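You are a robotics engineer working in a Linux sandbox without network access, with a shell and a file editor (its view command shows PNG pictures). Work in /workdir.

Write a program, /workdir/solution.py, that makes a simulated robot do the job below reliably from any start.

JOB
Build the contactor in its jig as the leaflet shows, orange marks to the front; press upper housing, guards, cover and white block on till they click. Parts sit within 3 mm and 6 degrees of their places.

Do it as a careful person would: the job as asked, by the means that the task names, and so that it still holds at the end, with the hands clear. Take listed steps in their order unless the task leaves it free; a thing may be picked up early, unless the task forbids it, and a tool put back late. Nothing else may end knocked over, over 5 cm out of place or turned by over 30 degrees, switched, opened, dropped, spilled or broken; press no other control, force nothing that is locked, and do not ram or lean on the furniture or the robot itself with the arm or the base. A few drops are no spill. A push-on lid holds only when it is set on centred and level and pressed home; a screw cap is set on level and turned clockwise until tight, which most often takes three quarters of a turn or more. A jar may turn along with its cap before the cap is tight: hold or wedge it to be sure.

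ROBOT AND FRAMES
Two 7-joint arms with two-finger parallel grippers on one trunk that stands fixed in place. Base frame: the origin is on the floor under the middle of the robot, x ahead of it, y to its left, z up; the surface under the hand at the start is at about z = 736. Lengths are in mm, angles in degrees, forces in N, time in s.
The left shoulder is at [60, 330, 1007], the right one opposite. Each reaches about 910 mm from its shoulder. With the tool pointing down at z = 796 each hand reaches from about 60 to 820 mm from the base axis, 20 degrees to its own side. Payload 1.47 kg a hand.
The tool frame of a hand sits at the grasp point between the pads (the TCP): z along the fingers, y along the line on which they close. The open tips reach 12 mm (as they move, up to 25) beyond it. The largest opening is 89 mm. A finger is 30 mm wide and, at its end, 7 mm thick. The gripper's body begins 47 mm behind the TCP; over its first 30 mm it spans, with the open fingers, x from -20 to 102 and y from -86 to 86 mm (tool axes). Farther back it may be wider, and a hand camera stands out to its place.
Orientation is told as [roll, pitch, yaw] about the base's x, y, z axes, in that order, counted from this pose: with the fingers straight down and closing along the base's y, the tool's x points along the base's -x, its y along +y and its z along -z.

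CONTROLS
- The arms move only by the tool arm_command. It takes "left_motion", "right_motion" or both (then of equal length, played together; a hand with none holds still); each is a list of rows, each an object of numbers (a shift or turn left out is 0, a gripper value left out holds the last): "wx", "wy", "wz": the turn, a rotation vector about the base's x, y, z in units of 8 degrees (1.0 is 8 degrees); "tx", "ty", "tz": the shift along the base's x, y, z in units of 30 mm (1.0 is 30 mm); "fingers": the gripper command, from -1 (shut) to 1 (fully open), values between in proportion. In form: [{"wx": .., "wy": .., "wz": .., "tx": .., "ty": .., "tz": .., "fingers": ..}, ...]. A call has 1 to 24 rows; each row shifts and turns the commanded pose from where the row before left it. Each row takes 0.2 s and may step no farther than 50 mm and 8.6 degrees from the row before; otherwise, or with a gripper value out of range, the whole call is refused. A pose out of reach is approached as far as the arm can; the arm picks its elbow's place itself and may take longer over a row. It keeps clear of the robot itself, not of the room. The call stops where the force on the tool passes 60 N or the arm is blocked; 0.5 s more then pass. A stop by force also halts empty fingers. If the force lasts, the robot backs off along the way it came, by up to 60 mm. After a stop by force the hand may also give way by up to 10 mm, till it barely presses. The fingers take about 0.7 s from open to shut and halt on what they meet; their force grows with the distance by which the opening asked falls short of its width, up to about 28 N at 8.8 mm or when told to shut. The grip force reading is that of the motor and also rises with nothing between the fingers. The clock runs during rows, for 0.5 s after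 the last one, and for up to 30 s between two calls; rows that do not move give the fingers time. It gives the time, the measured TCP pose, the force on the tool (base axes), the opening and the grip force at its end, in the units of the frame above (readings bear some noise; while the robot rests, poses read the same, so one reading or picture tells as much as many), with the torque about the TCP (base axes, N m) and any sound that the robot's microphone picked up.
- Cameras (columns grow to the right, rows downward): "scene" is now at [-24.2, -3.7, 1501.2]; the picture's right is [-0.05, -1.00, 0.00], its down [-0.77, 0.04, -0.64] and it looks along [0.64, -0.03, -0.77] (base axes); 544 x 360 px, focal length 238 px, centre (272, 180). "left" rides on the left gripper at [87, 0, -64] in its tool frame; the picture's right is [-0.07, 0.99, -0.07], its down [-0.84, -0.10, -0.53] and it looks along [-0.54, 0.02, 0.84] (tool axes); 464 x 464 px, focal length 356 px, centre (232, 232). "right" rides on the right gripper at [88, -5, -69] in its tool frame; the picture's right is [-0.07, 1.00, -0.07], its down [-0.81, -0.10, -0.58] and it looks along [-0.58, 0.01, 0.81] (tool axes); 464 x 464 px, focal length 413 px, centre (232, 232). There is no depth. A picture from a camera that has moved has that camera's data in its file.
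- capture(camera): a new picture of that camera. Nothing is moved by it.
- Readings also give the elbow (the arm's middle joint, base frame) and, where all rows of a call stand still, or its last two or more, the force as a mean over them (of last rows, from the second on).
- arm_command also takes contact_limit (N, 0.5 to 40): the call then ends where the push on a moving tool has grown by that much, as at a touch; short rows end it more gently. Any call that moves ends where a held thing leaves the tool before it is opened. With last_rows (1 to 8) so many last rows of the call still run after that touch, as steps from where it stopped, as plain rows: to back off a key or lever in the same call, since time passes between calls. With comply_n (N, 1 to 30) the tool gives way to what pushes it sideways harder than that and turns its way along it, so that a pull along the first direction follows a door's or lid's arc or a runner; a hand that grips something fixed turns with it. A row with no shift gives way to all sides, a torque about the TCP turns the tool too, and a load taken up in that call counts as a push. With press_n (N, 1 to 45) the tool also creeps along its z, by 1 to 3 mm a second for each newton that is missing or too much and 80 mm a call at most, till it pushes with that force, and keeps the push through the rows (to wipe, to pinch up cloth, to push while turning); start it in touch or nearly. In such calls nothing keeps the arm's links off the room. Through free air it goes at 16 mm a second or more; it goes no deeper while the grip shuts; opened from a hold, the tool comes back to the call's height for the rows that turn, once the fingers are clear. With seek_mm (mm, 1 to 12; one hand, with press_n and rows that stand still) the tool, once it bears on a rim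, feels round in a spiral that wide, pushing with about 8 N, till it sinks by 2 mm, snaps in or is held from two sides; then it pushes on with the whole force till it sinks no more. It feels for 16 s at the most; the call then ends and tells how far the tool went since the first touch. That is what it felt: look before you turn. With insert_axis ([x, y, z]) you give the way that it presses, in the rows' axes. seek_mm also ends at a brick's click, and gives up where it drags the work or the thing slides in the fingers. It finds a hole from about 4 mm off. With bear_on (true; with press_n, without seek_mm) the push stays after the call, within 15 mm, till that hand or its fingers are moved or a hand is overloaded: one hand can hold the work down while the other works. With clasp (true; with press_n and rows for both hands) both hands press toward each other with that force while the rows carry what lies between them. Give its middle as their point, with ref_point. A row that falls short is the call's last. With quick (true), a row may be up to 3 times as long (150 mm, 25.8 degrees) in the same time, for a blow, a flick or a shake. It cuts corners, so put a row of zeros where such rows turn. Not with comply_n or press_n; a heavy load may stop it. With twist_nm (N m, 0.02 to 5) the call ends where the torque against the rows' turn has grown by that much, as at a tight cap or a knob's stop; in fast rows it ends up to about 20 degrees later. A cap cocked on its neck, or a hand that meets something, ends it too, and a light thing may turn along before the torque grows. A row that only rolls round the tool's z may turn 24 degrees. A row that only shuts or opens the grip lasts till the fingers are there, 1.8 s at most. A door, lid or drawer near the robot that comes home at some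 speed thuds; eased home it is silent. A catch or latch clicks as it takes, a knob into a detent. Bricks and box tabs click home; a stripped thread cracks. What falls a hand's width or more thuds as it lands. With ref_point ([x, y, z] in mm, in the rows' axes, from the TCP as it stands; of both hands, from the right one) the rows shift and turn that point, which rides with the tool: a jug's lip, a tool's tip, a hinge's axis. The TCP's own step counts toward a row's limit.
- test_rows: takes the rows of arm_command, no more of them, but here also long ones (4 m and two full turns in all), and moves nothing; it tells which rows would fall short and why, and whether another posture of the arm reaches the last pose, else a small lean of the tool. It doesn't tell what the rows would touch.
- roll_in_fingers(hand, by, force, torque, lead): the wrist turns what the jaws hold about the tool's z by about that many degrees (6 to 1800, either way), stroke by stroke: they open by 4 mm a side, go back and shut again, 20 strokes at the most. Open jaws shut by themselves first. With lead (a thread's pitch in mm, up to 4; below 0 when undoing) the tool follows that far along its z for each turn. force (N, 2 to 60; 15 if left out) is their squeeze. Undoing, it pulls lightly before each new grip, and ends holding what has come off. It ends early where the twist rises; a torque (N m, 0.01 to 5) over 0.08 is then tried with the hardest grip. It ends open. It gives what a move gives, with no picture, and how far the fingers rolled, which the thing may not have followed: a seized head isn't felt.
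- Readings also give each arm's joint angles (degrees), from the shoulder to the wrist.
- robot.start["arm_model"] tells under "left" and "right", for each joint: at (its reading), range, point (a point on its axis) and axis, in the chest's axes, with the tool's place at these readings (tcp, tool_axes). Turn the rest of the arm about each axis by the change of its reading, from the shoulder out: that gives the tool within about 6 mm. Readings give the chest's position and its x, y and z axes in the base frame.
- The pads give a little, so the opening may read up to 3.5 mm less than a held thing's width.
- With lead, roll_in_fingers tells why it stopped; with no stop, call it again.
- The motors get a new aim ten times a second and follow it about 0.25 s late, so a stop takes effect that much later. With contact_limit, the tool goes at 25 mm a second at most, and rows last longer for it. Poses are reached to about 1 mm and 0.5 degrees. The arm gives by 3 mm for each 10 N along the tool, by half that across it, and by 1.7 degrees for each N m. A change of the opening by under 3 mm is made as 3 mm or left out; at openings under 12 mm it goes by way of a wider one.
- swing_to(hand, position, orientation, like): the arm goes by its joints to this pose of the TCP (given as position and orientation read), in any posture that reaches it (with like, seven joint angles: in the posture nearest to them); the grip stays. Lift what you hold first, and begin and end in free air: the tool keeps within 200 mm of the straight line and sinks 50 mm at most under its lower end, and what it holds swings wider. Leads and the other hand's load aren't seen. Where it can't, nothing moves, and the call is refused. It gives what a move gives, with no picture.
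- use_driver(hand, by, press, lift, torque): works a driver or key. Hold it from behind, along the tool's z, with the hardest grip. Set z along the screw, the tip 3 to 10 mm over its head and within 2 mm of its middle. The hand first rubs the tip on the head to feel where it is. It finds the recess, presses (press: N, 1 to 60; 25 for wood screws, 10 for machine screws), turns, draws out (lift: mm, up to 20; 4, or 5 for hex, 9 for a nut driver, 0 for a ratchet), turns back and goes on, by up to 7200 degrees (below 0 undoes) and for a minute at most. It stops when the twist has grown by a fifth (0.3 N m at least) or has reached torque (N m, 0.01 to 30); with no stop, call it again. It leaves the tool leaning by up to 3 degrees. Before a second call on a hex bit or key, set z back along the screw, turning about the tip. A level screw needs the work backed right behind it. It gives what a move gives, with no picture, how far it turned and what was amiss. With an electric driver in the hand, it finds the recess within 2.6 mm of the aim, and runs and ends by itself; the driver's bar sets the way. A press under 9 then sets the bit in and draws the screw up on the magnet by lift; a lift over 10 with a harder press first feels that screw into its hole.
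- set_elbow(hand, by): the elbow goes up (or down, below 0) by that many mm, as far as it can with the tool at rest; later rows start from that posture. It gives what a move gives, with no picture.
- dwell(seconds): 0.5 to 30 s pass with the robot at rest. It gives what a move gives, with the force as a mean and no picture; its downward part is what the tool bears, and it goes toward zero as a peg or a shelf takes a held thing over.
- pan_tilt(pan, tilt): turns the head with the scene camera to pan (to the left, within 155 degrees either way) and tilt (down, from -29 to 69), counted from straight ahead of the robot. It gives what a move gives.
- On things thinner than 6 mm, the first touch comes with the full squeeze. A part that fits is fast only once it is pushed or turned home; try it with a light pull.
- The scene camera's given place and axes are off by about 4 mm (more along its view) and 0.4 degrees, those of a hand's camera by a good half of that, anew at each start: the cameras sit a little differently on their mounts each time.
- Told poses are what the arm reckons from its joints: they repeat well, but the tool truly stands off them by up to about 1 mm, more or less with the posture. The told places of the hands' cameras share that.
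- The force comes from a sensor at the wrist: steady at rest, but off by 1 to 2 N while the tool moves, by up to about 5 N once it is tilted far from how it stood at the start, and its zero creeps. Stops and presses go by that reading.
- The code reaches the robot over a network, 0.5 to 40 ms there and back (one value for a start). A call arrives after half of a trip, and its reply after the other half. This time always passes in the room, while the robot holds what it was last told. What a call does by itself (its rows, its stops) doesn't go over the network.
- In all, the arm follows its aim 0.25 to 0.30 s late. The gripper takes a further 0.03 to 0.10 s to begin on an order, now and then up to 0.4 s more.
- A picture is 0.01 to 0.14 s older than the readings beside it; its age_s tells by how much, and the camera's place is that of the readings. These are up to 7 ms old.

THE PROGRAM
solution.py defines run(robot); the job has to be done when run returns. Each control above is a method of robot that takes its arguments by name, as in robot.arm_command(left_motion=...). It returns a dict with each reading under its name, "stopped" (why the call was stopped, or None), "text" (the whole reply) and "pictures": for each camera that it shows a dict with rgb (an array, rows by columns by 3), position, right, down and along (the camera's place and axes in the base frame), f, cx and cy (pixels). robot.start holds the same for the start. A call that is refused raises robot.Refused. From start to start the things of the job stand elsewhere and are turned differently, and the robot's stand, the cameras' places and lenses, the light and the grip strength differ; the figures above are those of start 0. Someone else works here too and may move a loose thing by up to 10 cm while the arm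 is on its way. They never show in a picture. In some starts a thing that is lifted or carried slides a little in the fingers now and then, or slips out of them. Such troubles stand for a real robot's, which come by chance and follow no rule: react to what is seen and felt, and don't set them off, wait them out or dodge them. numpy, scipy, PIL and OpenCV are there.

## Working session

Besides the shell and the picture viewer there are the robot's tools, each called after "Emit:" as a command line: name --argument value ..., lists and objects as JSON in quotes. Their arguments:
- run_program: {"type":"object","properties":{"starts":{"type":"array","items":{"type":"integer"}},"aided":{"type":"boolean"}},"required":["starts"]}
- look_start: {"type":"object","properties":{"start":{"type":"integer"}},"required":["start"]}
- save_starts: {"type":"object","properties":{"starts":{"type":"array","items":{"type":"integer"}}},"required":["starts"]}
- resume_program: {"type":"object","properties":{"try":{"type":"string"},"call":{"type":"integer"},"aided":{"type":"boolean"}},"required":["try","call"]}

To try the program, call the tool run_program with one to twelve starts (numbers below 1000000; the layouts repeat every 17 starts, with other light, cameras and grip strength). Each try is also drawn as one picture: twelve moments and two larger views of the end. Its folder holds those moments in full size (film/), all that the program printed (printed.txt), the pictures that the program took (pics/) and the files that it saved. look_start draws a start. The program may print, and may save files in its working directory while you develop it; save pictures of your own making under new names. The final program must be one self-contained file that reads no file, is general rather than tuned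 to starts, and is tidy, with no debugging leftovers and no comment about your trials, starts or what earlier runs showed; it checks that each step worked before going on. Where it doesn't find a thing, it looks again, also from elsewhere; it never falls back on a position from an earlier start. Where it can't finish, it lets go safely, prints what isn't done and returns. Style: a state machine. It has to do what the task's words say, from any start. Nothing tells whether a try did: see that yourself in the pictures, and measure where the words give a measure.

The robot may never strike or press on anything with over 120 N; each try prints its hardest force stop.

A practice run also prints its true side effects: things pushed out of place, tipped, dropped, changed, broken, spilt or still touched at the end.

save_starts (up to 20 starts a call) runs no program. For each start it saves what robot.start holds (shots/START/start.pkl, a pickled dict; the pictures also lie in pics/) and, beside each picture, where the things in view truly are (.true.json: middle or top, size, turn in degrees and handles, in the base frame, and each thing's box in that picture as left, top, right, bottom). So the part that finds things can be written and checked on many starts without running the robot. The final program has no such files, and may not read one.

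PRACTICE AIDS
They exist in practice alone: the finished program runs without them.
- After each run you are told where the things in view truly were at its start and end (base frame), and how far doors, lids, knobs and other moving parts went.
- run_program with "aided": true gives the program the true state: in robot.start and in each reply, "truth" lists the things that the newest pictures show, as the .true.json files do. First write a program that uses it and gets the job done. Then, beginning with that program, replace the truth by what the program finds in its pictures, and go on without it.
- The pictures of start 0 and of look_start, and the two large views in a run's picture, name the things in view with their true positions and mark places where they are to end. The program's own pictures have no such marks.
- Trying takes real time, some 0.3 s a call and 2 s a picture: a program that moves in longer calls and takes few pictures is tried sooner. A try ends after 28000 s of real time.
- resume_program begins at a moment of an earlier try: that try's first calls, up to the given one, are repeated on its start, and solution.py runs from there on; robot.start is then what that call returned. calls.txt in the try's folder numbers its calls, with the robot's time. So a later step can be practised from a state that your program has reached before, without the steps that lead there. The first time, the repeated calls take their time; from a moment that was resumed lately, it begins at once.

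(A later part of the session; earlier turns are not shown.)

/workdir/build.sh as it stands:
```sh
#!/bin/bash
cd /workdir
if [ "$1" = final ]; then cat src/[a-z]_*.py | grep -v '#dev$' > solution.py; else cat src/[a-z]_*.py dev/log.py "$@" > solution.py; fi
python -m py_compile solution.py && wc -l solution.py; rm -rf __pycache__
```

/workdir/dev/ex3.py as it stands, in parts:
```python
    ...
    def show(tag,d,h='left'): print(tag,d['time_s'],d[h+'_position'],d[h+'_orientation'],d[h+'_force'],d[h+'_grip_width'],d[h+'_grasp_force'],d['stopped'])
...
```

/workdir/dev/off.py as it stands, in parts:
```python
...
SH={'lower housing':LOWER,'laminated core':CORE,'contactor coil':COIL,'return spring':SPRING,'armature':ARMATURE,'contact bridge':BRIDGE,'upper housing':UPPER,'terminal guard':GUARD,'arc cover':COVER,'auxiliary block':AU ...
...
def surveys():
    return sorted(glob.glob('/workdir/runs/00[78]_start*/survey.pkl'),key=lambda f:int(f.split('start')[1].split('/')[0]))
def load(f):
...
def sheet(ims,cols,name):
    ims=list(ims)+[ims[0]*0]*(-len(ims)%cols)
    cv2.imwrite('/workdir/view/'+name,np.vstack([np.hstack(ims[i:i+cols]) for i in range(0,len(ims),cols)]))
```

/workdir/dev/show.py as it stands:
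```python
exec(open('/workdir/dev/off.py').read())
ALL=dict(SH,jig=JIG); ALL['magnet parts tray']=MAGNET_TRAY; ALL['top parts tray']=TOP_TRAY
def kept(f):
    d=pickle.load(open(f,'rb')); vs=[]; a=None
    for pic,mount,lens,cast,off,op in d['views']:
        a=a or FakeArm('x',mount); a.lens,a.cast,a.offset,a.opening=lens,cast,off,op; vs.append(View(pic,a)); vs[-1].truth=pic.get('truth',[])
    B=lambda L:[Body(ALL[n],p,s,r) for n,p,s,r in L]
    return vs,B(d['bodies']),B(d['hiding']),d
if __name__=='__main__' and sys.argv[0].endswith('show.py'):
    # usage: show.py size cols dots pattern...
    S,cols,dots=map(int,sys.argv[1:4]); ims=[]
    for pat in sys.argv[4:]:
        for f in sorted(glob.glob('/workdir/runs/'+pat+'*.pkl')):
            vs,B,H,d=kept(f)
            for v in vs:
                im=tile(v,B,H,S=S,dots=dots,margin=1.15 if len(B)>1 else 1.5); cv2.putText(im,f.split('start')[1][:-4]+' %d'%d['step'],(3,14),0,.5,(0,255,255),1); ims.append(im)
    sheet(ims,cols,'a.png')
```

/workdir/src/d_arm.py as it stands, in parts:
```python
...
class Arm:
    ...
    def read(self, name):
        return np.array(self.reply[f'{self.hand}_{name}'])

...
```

View /workdir/view/a.png

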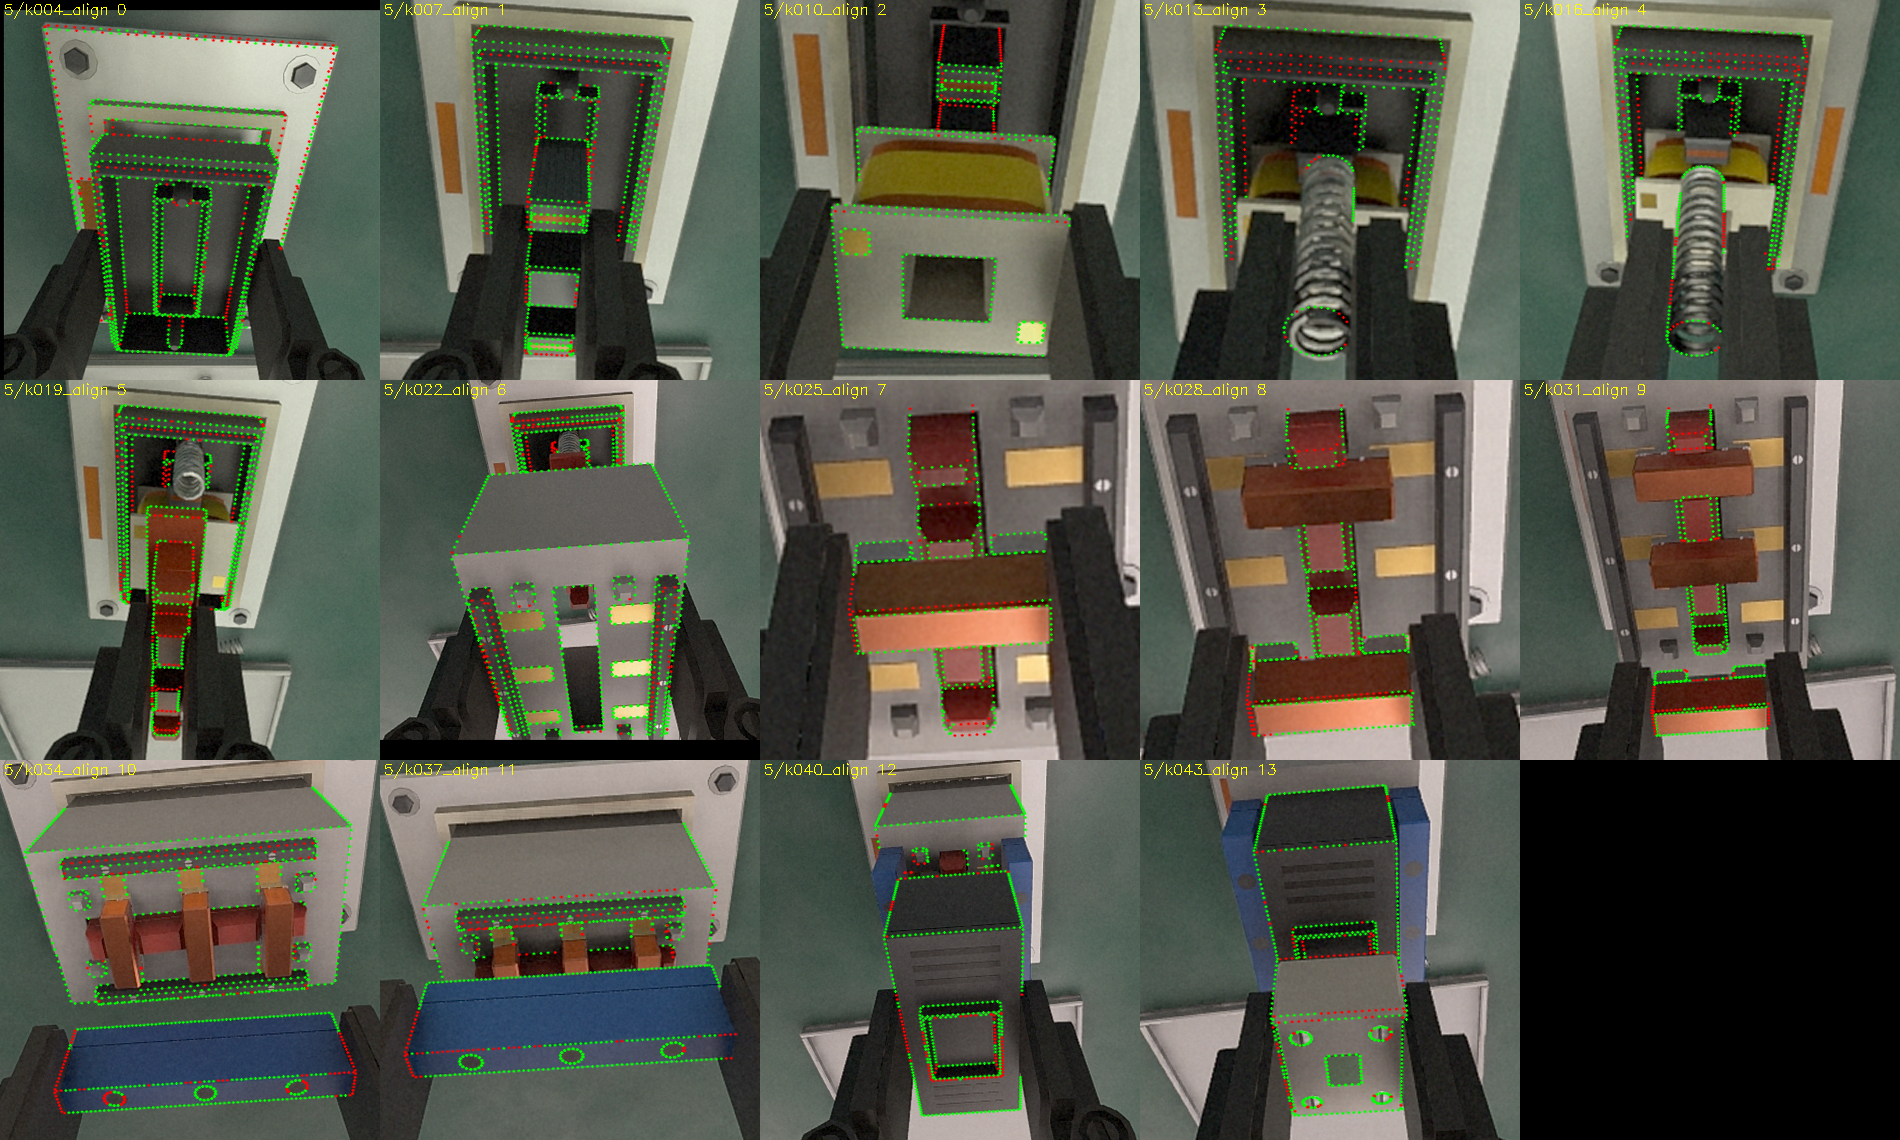

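```bash
cd /workdir
cat > dev/t12.py <<'EOF'
exec(open('/workdir/dev/off.py').read())
LAY=pickle.load(open('dev/layouts.pkl','rb'))
NOM={'magnet parts tray':(260,220),'lower housing':(96,58),'terminal guard':(78,),'arc cover':(80,36),'armature':(86,),'laminated core':(56,14,30),'contactor coil':(36,42,28),'auxiliary block':(40,30)}
SC={};B={}
for n in sorted(LAY):
    lo,hi=0,9
    for t in LAY[n][2]:
        for a,b in zip(t['size'],NOM.get(t['name'],())): lo=max(lo,(a-.5)/b); hi=min(hi,(a+.5)/b)
    SC[n]=(lo+hi)/2; print(n,'%.4f %.4f'%(lo,hi),end=' | ')
    for t in LAY[n][2]:
        if t['name'] in SH: B.setdefault(t['name'],[]).append([(np.array(t['size'])-.5)/hi,(np.array(t['size'])+.5)/lo])
print()
for k,b in B.items(): b=np.array(b); print(k,b[:,0].max(0),b[:,1].min(0))
pickle.dump(SC,open('dev/scales.pkl','wb'))
r=load(surveys()[4]); ims=[]
for h in('left','right'):
    for i in(0,2): ims.append(cv2.resize((255*(r['V']['jig',h][i].raw[232:,:,::-1]/255)**.5).astype(np.uint8),None,fx=2,fy=2,interpolation=cv2.INTER_CUBIC))
sheet(ims,2,'a.png')
EOF
python dev/t12.py; sed -n '/^def\|^M/,$p' dev/models.py | cut -c1-330
```

```text
0 0.9741 0.9750 | 1 0.9981 1.0019 | 2 0.9705 0.9643 | 3 0.9712 0.9643 | 4 0.9833 0.9841 | 5 0.9341 0.9306 | 6 0.9865 0.9861 | 7 0.9583 0.9583 | 8 0.9643 0.9583 | 9 0.9531 0.9551 | 10 0.9750 0.9788 | 11 0.9250 0.9167 | 12 0.9712 0.9643 | 13 0.9437 0.9405 | 14 0.9500 0.9519 | 15 0.9531 0.9551 | 16 0.9981 1.0019 | 
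lower housing [96.55 58.36 24.99] [96.1  58.18 25.13]
laminated core [56.18 14.09 30.  ] [56.12 14.09 30.2 ]
contactor coil [35.78 41.54 27.94] [35.78 41.62 28.08]
return spring [10.99 10.99 48.22] [11.05 11.05 48.11]
armature [86.73 16.07 38.73] [86.04 16.07 38.57]
contact bridge [ 7.97 27.11 13.72] [ 8.03 27.18 13.85]
upper housing [96.55 58.36 54.  ] [96.1  58.18 54.06]
terminal guard [78.3   9.04 23.1 ] [78.16  9.1  23.08]
arc cover [80.37 36.   38.15] [80.26 36.1  38.09]
auxiliary block [40.17 30.   23.92] [40.04 30.2  24.09]
def pm(v): return (-v,v)
def lower(L=96,W=58,h=17,H=23,lx=91,ly=53,hc=21,ix=87,iy=49,fl=3,px=62,py=20,qx=59.5,qy=17.5,ph=13,post=37,pd=6,pt=22,mw=40,m0=8,m1=14.5):
    tx,ty=ix+.01,iy+.01
    return (block('black',(L,W),0,fl)+walls('black',(L,W),(ix,iy),fl,h)+walls('black',(lx,ly),(ix,iy),h,hc)+walls('black',(lx,ly),(ix,iy),hc,H,(tx,ty))
      +walls('black',(px,py),(qx,qy),fl,ph)+blocks('black',pd,fl,pt,pm(post))+blocks('black',pd,pt,pt+3,pm(post),top=3)+block('orange',(mw,0.1),m0,m1,(0,-W/2)))
def jig(L=156,W=106,t=10,ox=109,oy=71,ix=99,iy=61,h=7,bx=68,by=43,mw=40,md=8,my=-44,wd=12,bd=8,bh=3):
    return (block('plate',(L,W),-t,-1)+block('plate',(L,W),-1,0,top=(L-2,W-2))+walls('cream',(ox,oy),(ix,iy),0,h)+block('orange',(mw,md),0,0.05,(0,my))+blocks('black',bd,0,bh,pm(bx),pm(by)))
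def upper(L=96,W=58,h=48,sx=71,sy=12,rl=74,rw=5,ry=24,H=54,px=24,py=15.5,pw=7,pl=12,ux=35,uy=13,us=5,uh=52,mw=40,m0=2,m1=8,lw=50,l0=17,l1=33):
    return (walls('grey',(L,W),(sx,sy),h-2,h)+walls('grey',(L,W),(L-4,W-4),0,h-2)+block('black',(L-5,W-5),h-2.2,h-2)+blocks('black',(rl,rw),h,H-1.2,(0,),pm(ry))+blocks('black',(rl,rw),H-1.2,H,(0,),pm(ry),top=(rl-2.4,rw-2.4))
      +blocks('brass',(pw,pl),h,h+.05,(-px,0,px),pm(py))+blocks('grey',(us,us),h,uh,pm(ux),pm(uy))+block('orange',(mw,0.1),m0,m1,(0,-W/2))+block('white',(lw,0.1),l0,l1,(0,-W/2)))
def core(L=56,W=14,H=30,b=10,ow=9,cw=14,sw=2.4,sl=12):
    x=L/2-ow/2
    return (block('steel',(L,W),0,b)+blocks('steel',(ow,W),b,H-1,pm(x))+blocks('steel',(ow,W),H-1,H,pm(x),top=(ow-2,W-2))+block('steel',(cw,W),b,H-1)+block('steel',(cw,W),H-1,H,top=(cw-2,W-2))+blocks('copper',(sw,sl),H,H+.05,pm(x)))
def coil(L=36,W=42,H=28,t=2,hx=17,hy=17,wx=32,wy=37,y0=6,y1=22,px=11,py=16.5,pw=6,pl=5):
    return (walls('white',(L,W),(hx,hy),0,t)+walls('white',(L,W),(hx,hy),H-t,H)+walls('white',(hx+2,hy+2),(hx,hy),t,H-t)+walls('copper',(wx,wy),(hx+2,hy+2),t,y0)+walls('yellow',(wx,wy),(hx+2,hy+2),y0,y1)+walls('copper',(wx,wy),(hx+2,hy+2),y1,H-t)
      +block('brass',(pw,pl),H,H+.05,(px,py))+block('brass',(pw,pl),H,H+.05,(-px,-py)))
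def armature(L=86,W=16,p0=15,p1=19,cl=70,cw=10,n=31.5,H=38.5,hc=36,nw=9,pitch=24,sl=56,sw=14,leg=7,c=2):
    ew=cl/2-pitch-nw/2; ex=cl/2-ew/2; mw=pitch-nw
    return (block('red',(L,W),p0,p1)+block('red',(cl,cw),p1,n)+blocks('red',(ew,cw),n,hc,pm(ex))+blocks('red',(ew,cw),hc,H,pm(ex),top=(ew-2*c,cw-2*c))+blocks('red',(mw,cw),n,hc,pm(pitch/2))+blocks('red',(mw,cw),hc,H,pm(pitch/2),top=(mw-2*c,cw-2*c))
      +block('steel',(sl,sw),leg,p0)+blocks('steel',(8,sw),0,leg,pm(sl/2-4))+block('steel',(13,sw),0,leg))
def bridge(L=8,W=27,H=13.5,f=4,fl=7.5):
    return block('copper',(L,W),f,H-.5)+block('copper',(L,W),H-.5,H,top=(L-1,W-1))+blocks('steel',(L,fl),0,f,(0,),pm(W/2-fl/2))
def guard(L=78,W=9,H=23,d=5.5,px=24):
    return block('blue',(L,W),0,H)+blocks('black',d,H,H+.05,(-px,0,px))
def cover(L=80,W=36,h=34,H=38,ox=29.5,oy=23.5,ix=27,iy=21):
    return block('black',(L,W),0,h)+walls('black',(ox,oy),(ix,iy),h,H)
def aux(L=40,W=30,b=4,H=24,gx=11,gy=8,sx=13,sy=8.5,d=5):
    return block('white',(24,20),0,b)+block('white',(L,W),b,H-1)+block('white',(L,W),H-1,H,top=(L-2,W-2))+block('green',(gx,gy),H,H+.05)+blocks('steel',d,H,H+.05,pm(sx),pm(sy))
def spring(D=11,d=8,H=48):
    return walls('wire',D,d,0,H)
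M={'lower housing':lower,'jig':jig,'upper housing':upper,'laminated core':core,'contactor coil':coil,'armature':armature,'contact bridge':bridge,'terminal guard':guard,'arc cover':cover,'auxiliary block':aux,'return spring':spring}
```

View /workdir/view/a.png

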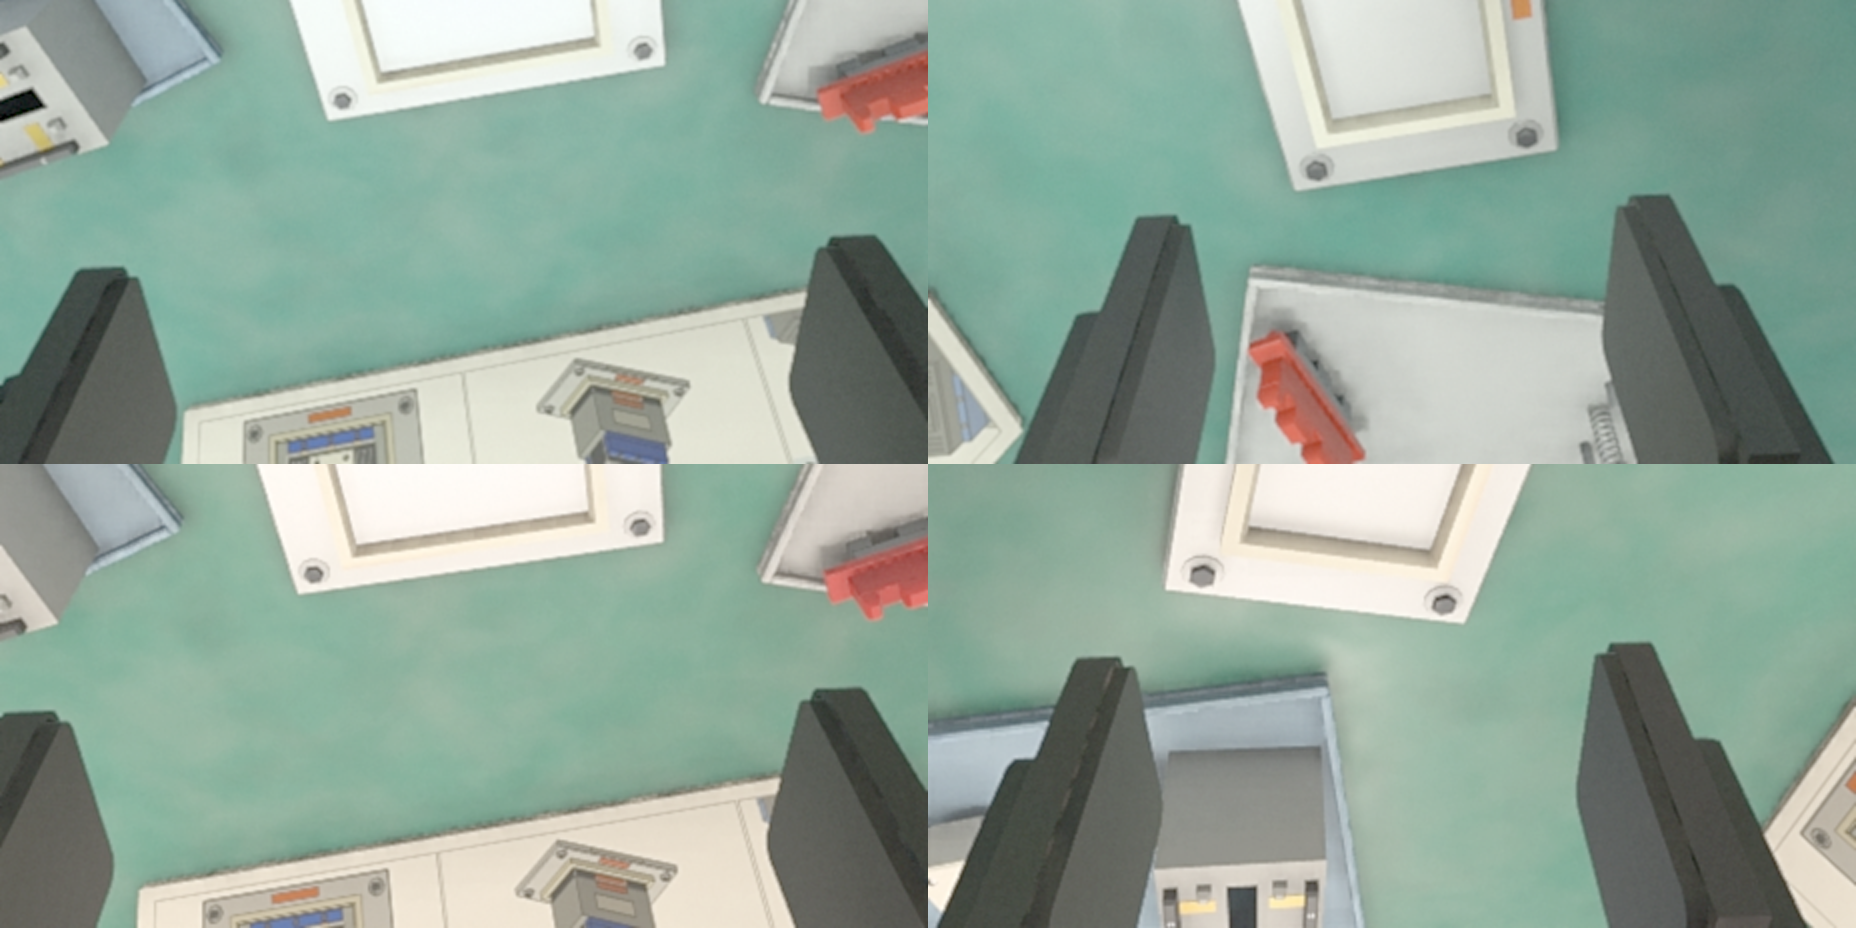

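```bash
cd /workdir && cat build.sh && cat src/a_geometry.py src/b_parts.py
```

```text
#!/bin/bash
cd /workdir
if [ "$1" = final ]; then cat src/[a-z]_*.py | grep -v '#dev$' > solution.py; else cat src/[a-z]_*.py dev/log.py "$@" > solution.py; fi
python -m py_compile solution.py && wc -l solution.py; rm -rf __pycache__
from functools import cached_property
from itertools import product
from typing import NamedTuple

import cv2
import numpy as np
from scipy.spatial.transform import Rotation

X, Y, Z = np.eye(3)


# ---------------------------------------------------------------- poses

def turn(vector):
    """Rotation matrix of a rotation vector in degrees."""
    return Rotation.from_rotvec(vector, degrees=True).as_matrix()


def turn_of(matrix):
    """Rotation vector, in degrees, of a rotation matrix."""
    return Rotation.from_matrix(matrix).as_rotvec(degrees=True)


def pose(position=(0, 0, 0), rotation=None):
    result = np.eye(4)
    result[:3, 3] = position
    if rotation is not None:
        result[:3, :3] = rotation
    return result


def upright(x, y, z, yaw):
    return pose((x, y, z), turn(Z * yaw))


def inverse(p):
    return pose(-p[:3, :3].T @ p[:3, 3], p[:3, :3].T)


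def apply(p, points):
    return np.asarray(points) @ p[:3, :3].T + p[:3, 3]


def raised(p, height):
    return pose(Z * height) @ p


def yaw_of(p):
    return np.degrees(np.arctan2(p[1, 0], p[0, 0]))


def tilt_of(p):
    return np.degrees(np.arccos(np.clip(p[2, 2], -1, 1)))


def wrap(angle, period=360):
    return (angle + period / 2) % period - period / 2


def length(vector):
    return np.linalg.norm(vector, axis=-1)


def unit(vector):
    return vector / np.maximum(length(vector), 1e-9)[..., None]


# ---------------------------------------------------------------- solid models

def outline(size, z, at=(0, 0)):
    """A level rectangle (size is a pair) or circle (size is a diameter), anticlockwise."""
    if np.ndim(size):
        points = np.array([(-1, -1), (1, -1), (1, 1), (-1, 1)]) * size / 2
    else:
        angles = np.arange(16) * np.pi / 8
        points = np.column_stack([np.cos(angles), np.sin(angles)]) * size / 2
    return np.column_stack([points + at, np.full(len(points), z)])


def block(colour, size, low, high, at=(0, 0), top=None):
    """A box or cylinder, tapered if its top has another size."""
    return [(colour, outline(size, low, at), outline(top or size, high, at))]


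def walls(colour, outer, inner, low, high, top=None, mouth=None):
    """A hollow box or tube as mitred walls; top and mouth are its outer and inner size above."""
    rims = [(outline(outer, low), outline(inner, low)), (outline(top or outer, high), outline(mouth or inner, high))]
    return [(colour, *(np.array([out[i - 1], out[i], ins[i], ins[i - 1]]) for out, ins in rims))
            for i in range(len(rims[0][0]))]


def blocks(colour, size, low, high, xs, ys=(0,), top=None):
    return [piece for x in xs for y in ys for piece in block(colour, size, low, high, (x, y), top)]


class Shape:
    """Convex pieces that rays can be cast at, with sample points along their edges.

    The first piece has the main colour. Pieces of a colour listed as rounded have no edges to look for.
    """

    def __init__(self, pieces, spacing=1.5, rounded=()):
        normals, anchors, colours, first, ends = [], [], [], [], []
        for colour, low, high in pieces:
            low_next, high_next = np.roll(low, -1, 0), np.roll(high, -1, 0)
            first.append(len(normals))
            normals += [-Z, Z, *unit(np.cross(low_next - low, high - low))]
            anchors += [low[0], high[0], *low]
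            colours += [colour] * (len(low) + 2)
            if colour not in rounded:
                ends += [*zip(low, low_next), *zip(high, high_next), *zip(low, high)]
        self.normals, self.colours, self.first = np.array(normals), np.array(colours), np.array(first)
        self.offsets = (self.normals * anchors).sum(1)
        self.piece = np.searchsorted(self.first, np.arange(len(normals)), 'right') - 1
        self.ends = np.array(ends)
        spans = self.ends[:, 1] - self.ends[:, 0]
        counts = (length(spans) / spacing + 0.6).astype(int)
        edge = np.repeat(np.arange(len(spans)), counts)
        share = np.concatenate([(np.arange(n) + 0.5) / max(n, 1) for n in counts])
        points = self.ends[edge, 0] + spans[edge] * share[:, None]
        keep = np.unique(points.round(2), axis=0, return_index=True)[1]
        self.edge, self.share = edge[keep], share[keep]
        self.points, self.tangents = points[keep], unit(spans[edge[keep]])
        self.low, self.high = self.ends.min((0, 1)), self.ends.max((0, 1))
        self.middle = (self.low + self.high) / 2
        self.radius = length(self.high - self.low) / 2
        self.colour = pieces[0][0]

    def cast(self, eye, targets, faces=True):
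        """Distance from the eye to the first hit toward each target, and the face that is hit."""
        slope = unit(targets - eye).astype(np.float32) @ self.normals.T.astype(np.float32)
        slope[slope == 0] = 1e-9
        reach = (self.offsets - self.normals @ eye).astype(np.float32) / slope
        entering = np.where(slope < 0, reach, np.float32(-np.inf))
        enter = np.maximum.reduceat(entering, self.first, 1)
        leave = np.minimum.reduceat(np.where(slope > 0, reach, np.float32(np.inf)), self.first, 1)
        enter[(enter > leave) | (enter < 0)] = 1e6
        if not faces:
            return enter.min(1)
        entering[self.piece != enter.argmin(1)[:, None]] = -np.inf
        return enter.min(1), entering.argmax(1)

    def distance(self, points):
        """About how far each point is outside the shape; below zero inside it."""
        return np.maximum.reduceat(points @ self.normals.T - self.offsets, self.first, 1).min(1)

    def visible_edges(self, eye, among=None):
        """Indices of the edge samples that show from the eye, and how plainly each does."""
        among = np.arange(len(self.points)) if among is None else among
        points = self.points[among]
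        side = unit(np.cross(self.tangents[among], points - eye)) * 0.06
        depth_a, face_a = self.cast(eye, points + side)
        depth_b, face_b = self.cast(eye, points - side)
        in_front = abs(np.minimum(depth_a, depth_b) - length(points - eye)) < 0.7
        bend = 1 - (self.normals[face_a] * self.normals[face_b]).sum(1)
        weight = np.where(bend > 0.2, 0.5 * np.minimum(bend, 1), 0.3 * (abs(depth_a - depth_b) > 3))
        weight[(self.colours[face_a] != self.colours[face_b]) | (np.maximum(depth_a, depth_b) > 1e5)] = 1
        shown = in_front & (weight > 0)
        return among[shown], weight[shown]

    def visible_faces(self, eye, count):
        """A grid of sight lines over the shape: where they land, and the colour there."""
        along = unit(self.middle - eye)
        across = unit(np.cross(along, (1, 0.01, 0.02)))
        axes = np.array([across, np.cross(along, across)])
        rays = self.ends.reshape(-1, 3) - eye
        spread = rays @ axes.T / (rays @ along)[:, None]
        grid = np.linspace(spread.min(0), spread.max(0), 2 * count + 1)[1::2]
        rays = unit(along + np.stack(np.meshgrid(*grid.T), -1).reshape(-1, 2) @ axes)
        depth, face = self.cast(eye, eye + rays)
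        hit = depth < 1e5
        return eye + rays[hit] * depth[hit, None], self.colours[face[hit]]


# ---------------------------------------------------------------- the things of the job

# Range of each colour in logarithms of red over green, blue over green, and brightness over the picture's.
COLOURS = {
    'black': ((-0.08, -0.03, -9), (0.05, 0.08, -0.05)), 'steel': ((-0.06, -0.04, -9), (0.05, 0.07, 0.3)),
    'grey': ((-0.06, -0.05, -0.5), (0.05, 0.05, 0.8)), 'label': ((-0.06, -0.08, -0.3), (0.05, 0.05, 9)),
    'white': ((-0.05, -0.12, 0), (0.07, 0.04, 9)), 'silver': ((-0.15, -0.06, -0.4), (0.05, 0.15, 9)),
    'wire': ((-0.07, -0.05, -0.4), (0.05, 0.05, 0.5)), 'sky': ((-0.35, 0.11, -0.4), (-0.08, 0.3, 9)),
    'red': ((0.55, -0.3, -9), (9, 0.1, 9)), 'orange': ((0.27, -9, -9), (9, -0.1, 9)),
    'copper': ((0.12, -9, -9), (0.85, -0.15, 9)), 'yellow': ((0.05, -9, -9), (0.9, -0.25, 9)),
    'brass': ((-0.03, -9, -9), (0.3, -0.2, 9)), 'green': ((-9, -9, -9), (-0.2, -0.15, 9)),
    'blue': ((-9, 0.33, -9), (-0.15, 9, 9))}


def both(value):
    return -value, value


# Nominal sizes in mm. Origin under the middle, x along the contactor, its front toward -y.
POLES = (-24, 0, 24)
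POST_X = 37
RAIL_Y = 24
PLATE = 10
FLOOR = 4

JIG = Shape(
    block('white', (157.8, 102.4), -PLATE, -1) + block('white', (157.8, 102.4), -1, 0, top=(155.8, 100.4))
    + walls('white', (110.1, 72.3), (97.6, 59.6), 0, 7, mouth=(99.9, 61.9))
    + block('orange', (40, 7.1), 0, 0.05, (0, -43.6)) + blocks('steel', 8, 0, 4, both(68), both(41.5)),
    spacing=3, rounded=['steel'])
MAGNET_TRAY = Shape(block('white', (259.6, 219.6), -FLOOR, 0) + walls('white', (259.6, 219.6), (253.6, 213.6), 0, 12), 5)
TOP_TRAY = Shape(block('sky', (265, 228), -FLOOR, 0) + walls('sky', (265, 228), (259, 222), 0, 6), 5)
LOWER = Shape(
    block('black', (96, 58), 0, 3) + walls('black', (96, 58), (87.2, 49.3), 3, 16.8)
    + walls('black', (91.1, 53.1), (87.2, 49.3), 16.8, 20.8)
    + walls('black', (91.1, 53.1), (87.2, 49.3), 20.8, 22.9, top=(87.21, 49.31))
    + walls('black', (61.8, 19.9), (57.5, 15.5), 3, 13.2, mouth=(59.9, 17.8))
    + blocks('black', 6.2, 3, 22, both(POST_X)) + blocks('black', 6.2, 22, 25, both(POST_X), top=3)
    + block('orange', (40, 0.1), 8, 14.7, (0, -29)), spacing=2.5)
CORE = Shape(
    block('steel', (56, 14), 0, 10) + block('steel', (14, 14), 10, 29) + block('steel', (14, 14), 29, 30, top=(12, 12))
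    + blocks('steel', (9, 14), 10, 29, both(23.5)) + blocks('steel', (9, 14), 29, 30, both(23.5), top=(7, 12))
    + blocks('copper', (2.2, 12), 30, 30.05, both(23.5)))
COIL = Shape(
    walls('white', (35.8, 41.8), (17.1, 17.1), 26.2, 28) + walls('white', (35.8, 41.8), (17.1, 17.1), 0, 1.8)
    + walls('white', (19, 19), (17.1, 17.1), 1.8, 26.2) + walls('yellow', (31, 36), (19, 19), 1.8, 26.2)
    + block('brass', (6, 5), 28, 28.05, (11, 17)) + block('brass', (6, 5), 28, 28.05, (-11, -17)), rounded=['yellow'])
SPRING = Shape(block('wire', 10.8, 0, 47.6), spacing=1)
ARMATURE = Shape(
    block('red', (85.6, 15.6), 14.5, 19) + block('red', (69.6, 9.7), 19, 31.5)
    + blocks('red', (6.3, 9.7), 31.5, 35.6, both(31.65)) + blocks('red', (6.3, 9.7), 35.6, 38.3, both(31.65), top=(3.5, 6.9))
    + blocks('red', (14.9, 9.7), 31.5, 35.6, both(12)) + blocks('red', (14.9, 9.7), 35.6, 38.3, both(12), top=(12.1, 6.9))
    + block('steel', (55.6, 13.6), 7.8, 14.5) + blocks('steel', (9, 13.6), 0, 7.8, both(23.3))
    + block('steel', (13.6, 13.6), 0, 7.8))
UPPER = Shape(
    walls('grey', (96, 58), (70.8, 11.2), 46, 48.2) + walls('grey', (96, 58), (92, 54), 0, 46)
    + block('black', (91, 53), 45.8, 46) + blocks('black', (74, 5), 48.2, 52.8, [0], both(RAIL_Y))
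    + blocks('black', (74, 5), 52.8, 54, [0], both(RAIL_Y), top=(71.6, 2.6))
    + blocks('brass', (7.2, 12.3), 48.2, 48.25, POLES, both(15.5)) + blocks('grey', (5.3, 5.3), 48.2, 51.1, both(35), both(13))
    + block('orange', (40, 0.1), 1.5, 7.8, (0, -29)) + block('label', (50, 0.1), 16.8, 32.7, (0, -29)), spacing=2.5)
BRIDGE = Shape(
    block('copper', (7.8, 26.9), 4, 13.4) + block('copper', (7.8, 26.9), 13.4, 13.9, top=(6.8, 25.9))
    + blocks('silver', (7.8, 7.7), 0, 4, [0], both(9.6)), spacing=1)
GUARD = Shape(block('blue', (77.7, 8.7), 0, 23) + blocks('black', 5.5, 23, 23.05, POLES), spacing=1.2)
COVER = Shape(block('black', (80, 36), 0, 33.7) + walls('black', (29.2, 23.2), (25.5, 19.5), 33.7, 37.8, mouth=(27.5, 21.6)))
AUXILIARY = Shape(
    block('white', (39.8, 29.8), 4.8, 23) + block('white', (39.8, 29.8), 23, 24, top=(37.8, 27.8))
    + block('white', (24, 18), 0, 4.8) + block('green', (12.1, 8.1), 24, 24.05)
    + blocks('silver', 4.9, 24, 24.05, both(13), both(9)))


class Hold(NamedTuple):
    """Where pads can take a part: closing axis, width, and the corners of the patch that they may press on."""
    axis: np.ndarray
    width: float
    point: tuple
    depth: float


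class Part(NamedTuple):
    """period is the turn after which it looks the same; lead how far above its seat it first engages."""
    name: str
    shape: Shape
    holds: list
    period: float
    lead: float
    press_span: float = 0


class Step(NamedTuple):
    """A part, its place in the jig, and the shape that guides it there."""
    part: Part
    place: tuple
    guide: Shape


PARTS = {part.shape: part for part in [
    Part('lower housing', LOWER, [Hold(Y, 58, (0, 0, 16.8), 8)], 360, 7),
    Part('core', CORE, [Hold(Y, 14, (0, 0, 30), 15), Hold(X, 56, (0, 0, 30), 6)], 180, 11),
    Part('coil', COIL, [Hold(Y, 41.8, (0, 0, 28), 10), Hold(X, 35.8, (0, 0, 28), 6)], 180, 20),
    Part('spring', SPRING, [Hold(Y, 10.8, (0, 0, 47.6), 14)], 30, 22),
    Part('armature', ARMATURE, [Hold(Y, 9.7, (0, 0, 35.6), 13), Hold(X, 69.6, (0, 0, 35.6), 12)], 180, 8),
    Part('upper housing', UPPER, [Hold(Y, 58, (0, 0, 48.2), 22)], 360, 14, 42),
    Part('contact bridge', BRIDGE, [Hold(Y, 26.9, (0, 0, 13.9), 8)], 180, 7),
    Part('guard', GUARD, [Hold(X, 77.7, (0, 0, 23), 14), Hold(Y, 8.7, (0, 0, 23), 9)], 180, 6, 1),
    Part('cover', COVER, [Hold(Y, 36, (0, 0, 33.7), 8), Hold(X, 80, (0, 0, 33.7), 18)], 180, 23, 20),
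    Part('white block', AUXILIARY, [Hold(Y, 29.8, (0, 0, 24), 14), Hold(X, 39.8, (0, 0, 24), 14)], 180, 5, 1)]}

STEPS = [Step(PARTS[shape], place, guide) for shape, place, guide in [
    (LOWER, (0, 0, 0), JIG), (CORE, (0, 0, 3), LOWER), (COIL, (0, 0, 13.2), CORE),
    *((SPRING, (x, 0, 3), LOWER) for x in both(POST_X)), (ARMATURE, (0, 0, 36.1), LOWER), (UPPER, (0, 0, 16.8), LOWER),
    *((BRIDGE, (x, 0, 65), ARMATURE) for x in POLES), *((GUARD, (0, y, 65), UPPER) for y in both(RAIL_Y)),
    (COVER, (0, 0, 65), UPPER), (AUXILIARY, (0, 0, 98.7), COVER)]]

FINGER = Shape(
    block('pad', (30, 6.5), 0, 38, (0, 3.25)) + block('pad', (17, 6), 7.5, 38, (0, 9.5))
    + block('pad', (24, 20), 36, 75, (0, 11), top=(24, 22)), spacing=2.5)
PALM = Shape(block('pad', (44, 172), -77, -47) + block('pad', (40, 40), -85, -47, (84, 0)), spacing=10)
```

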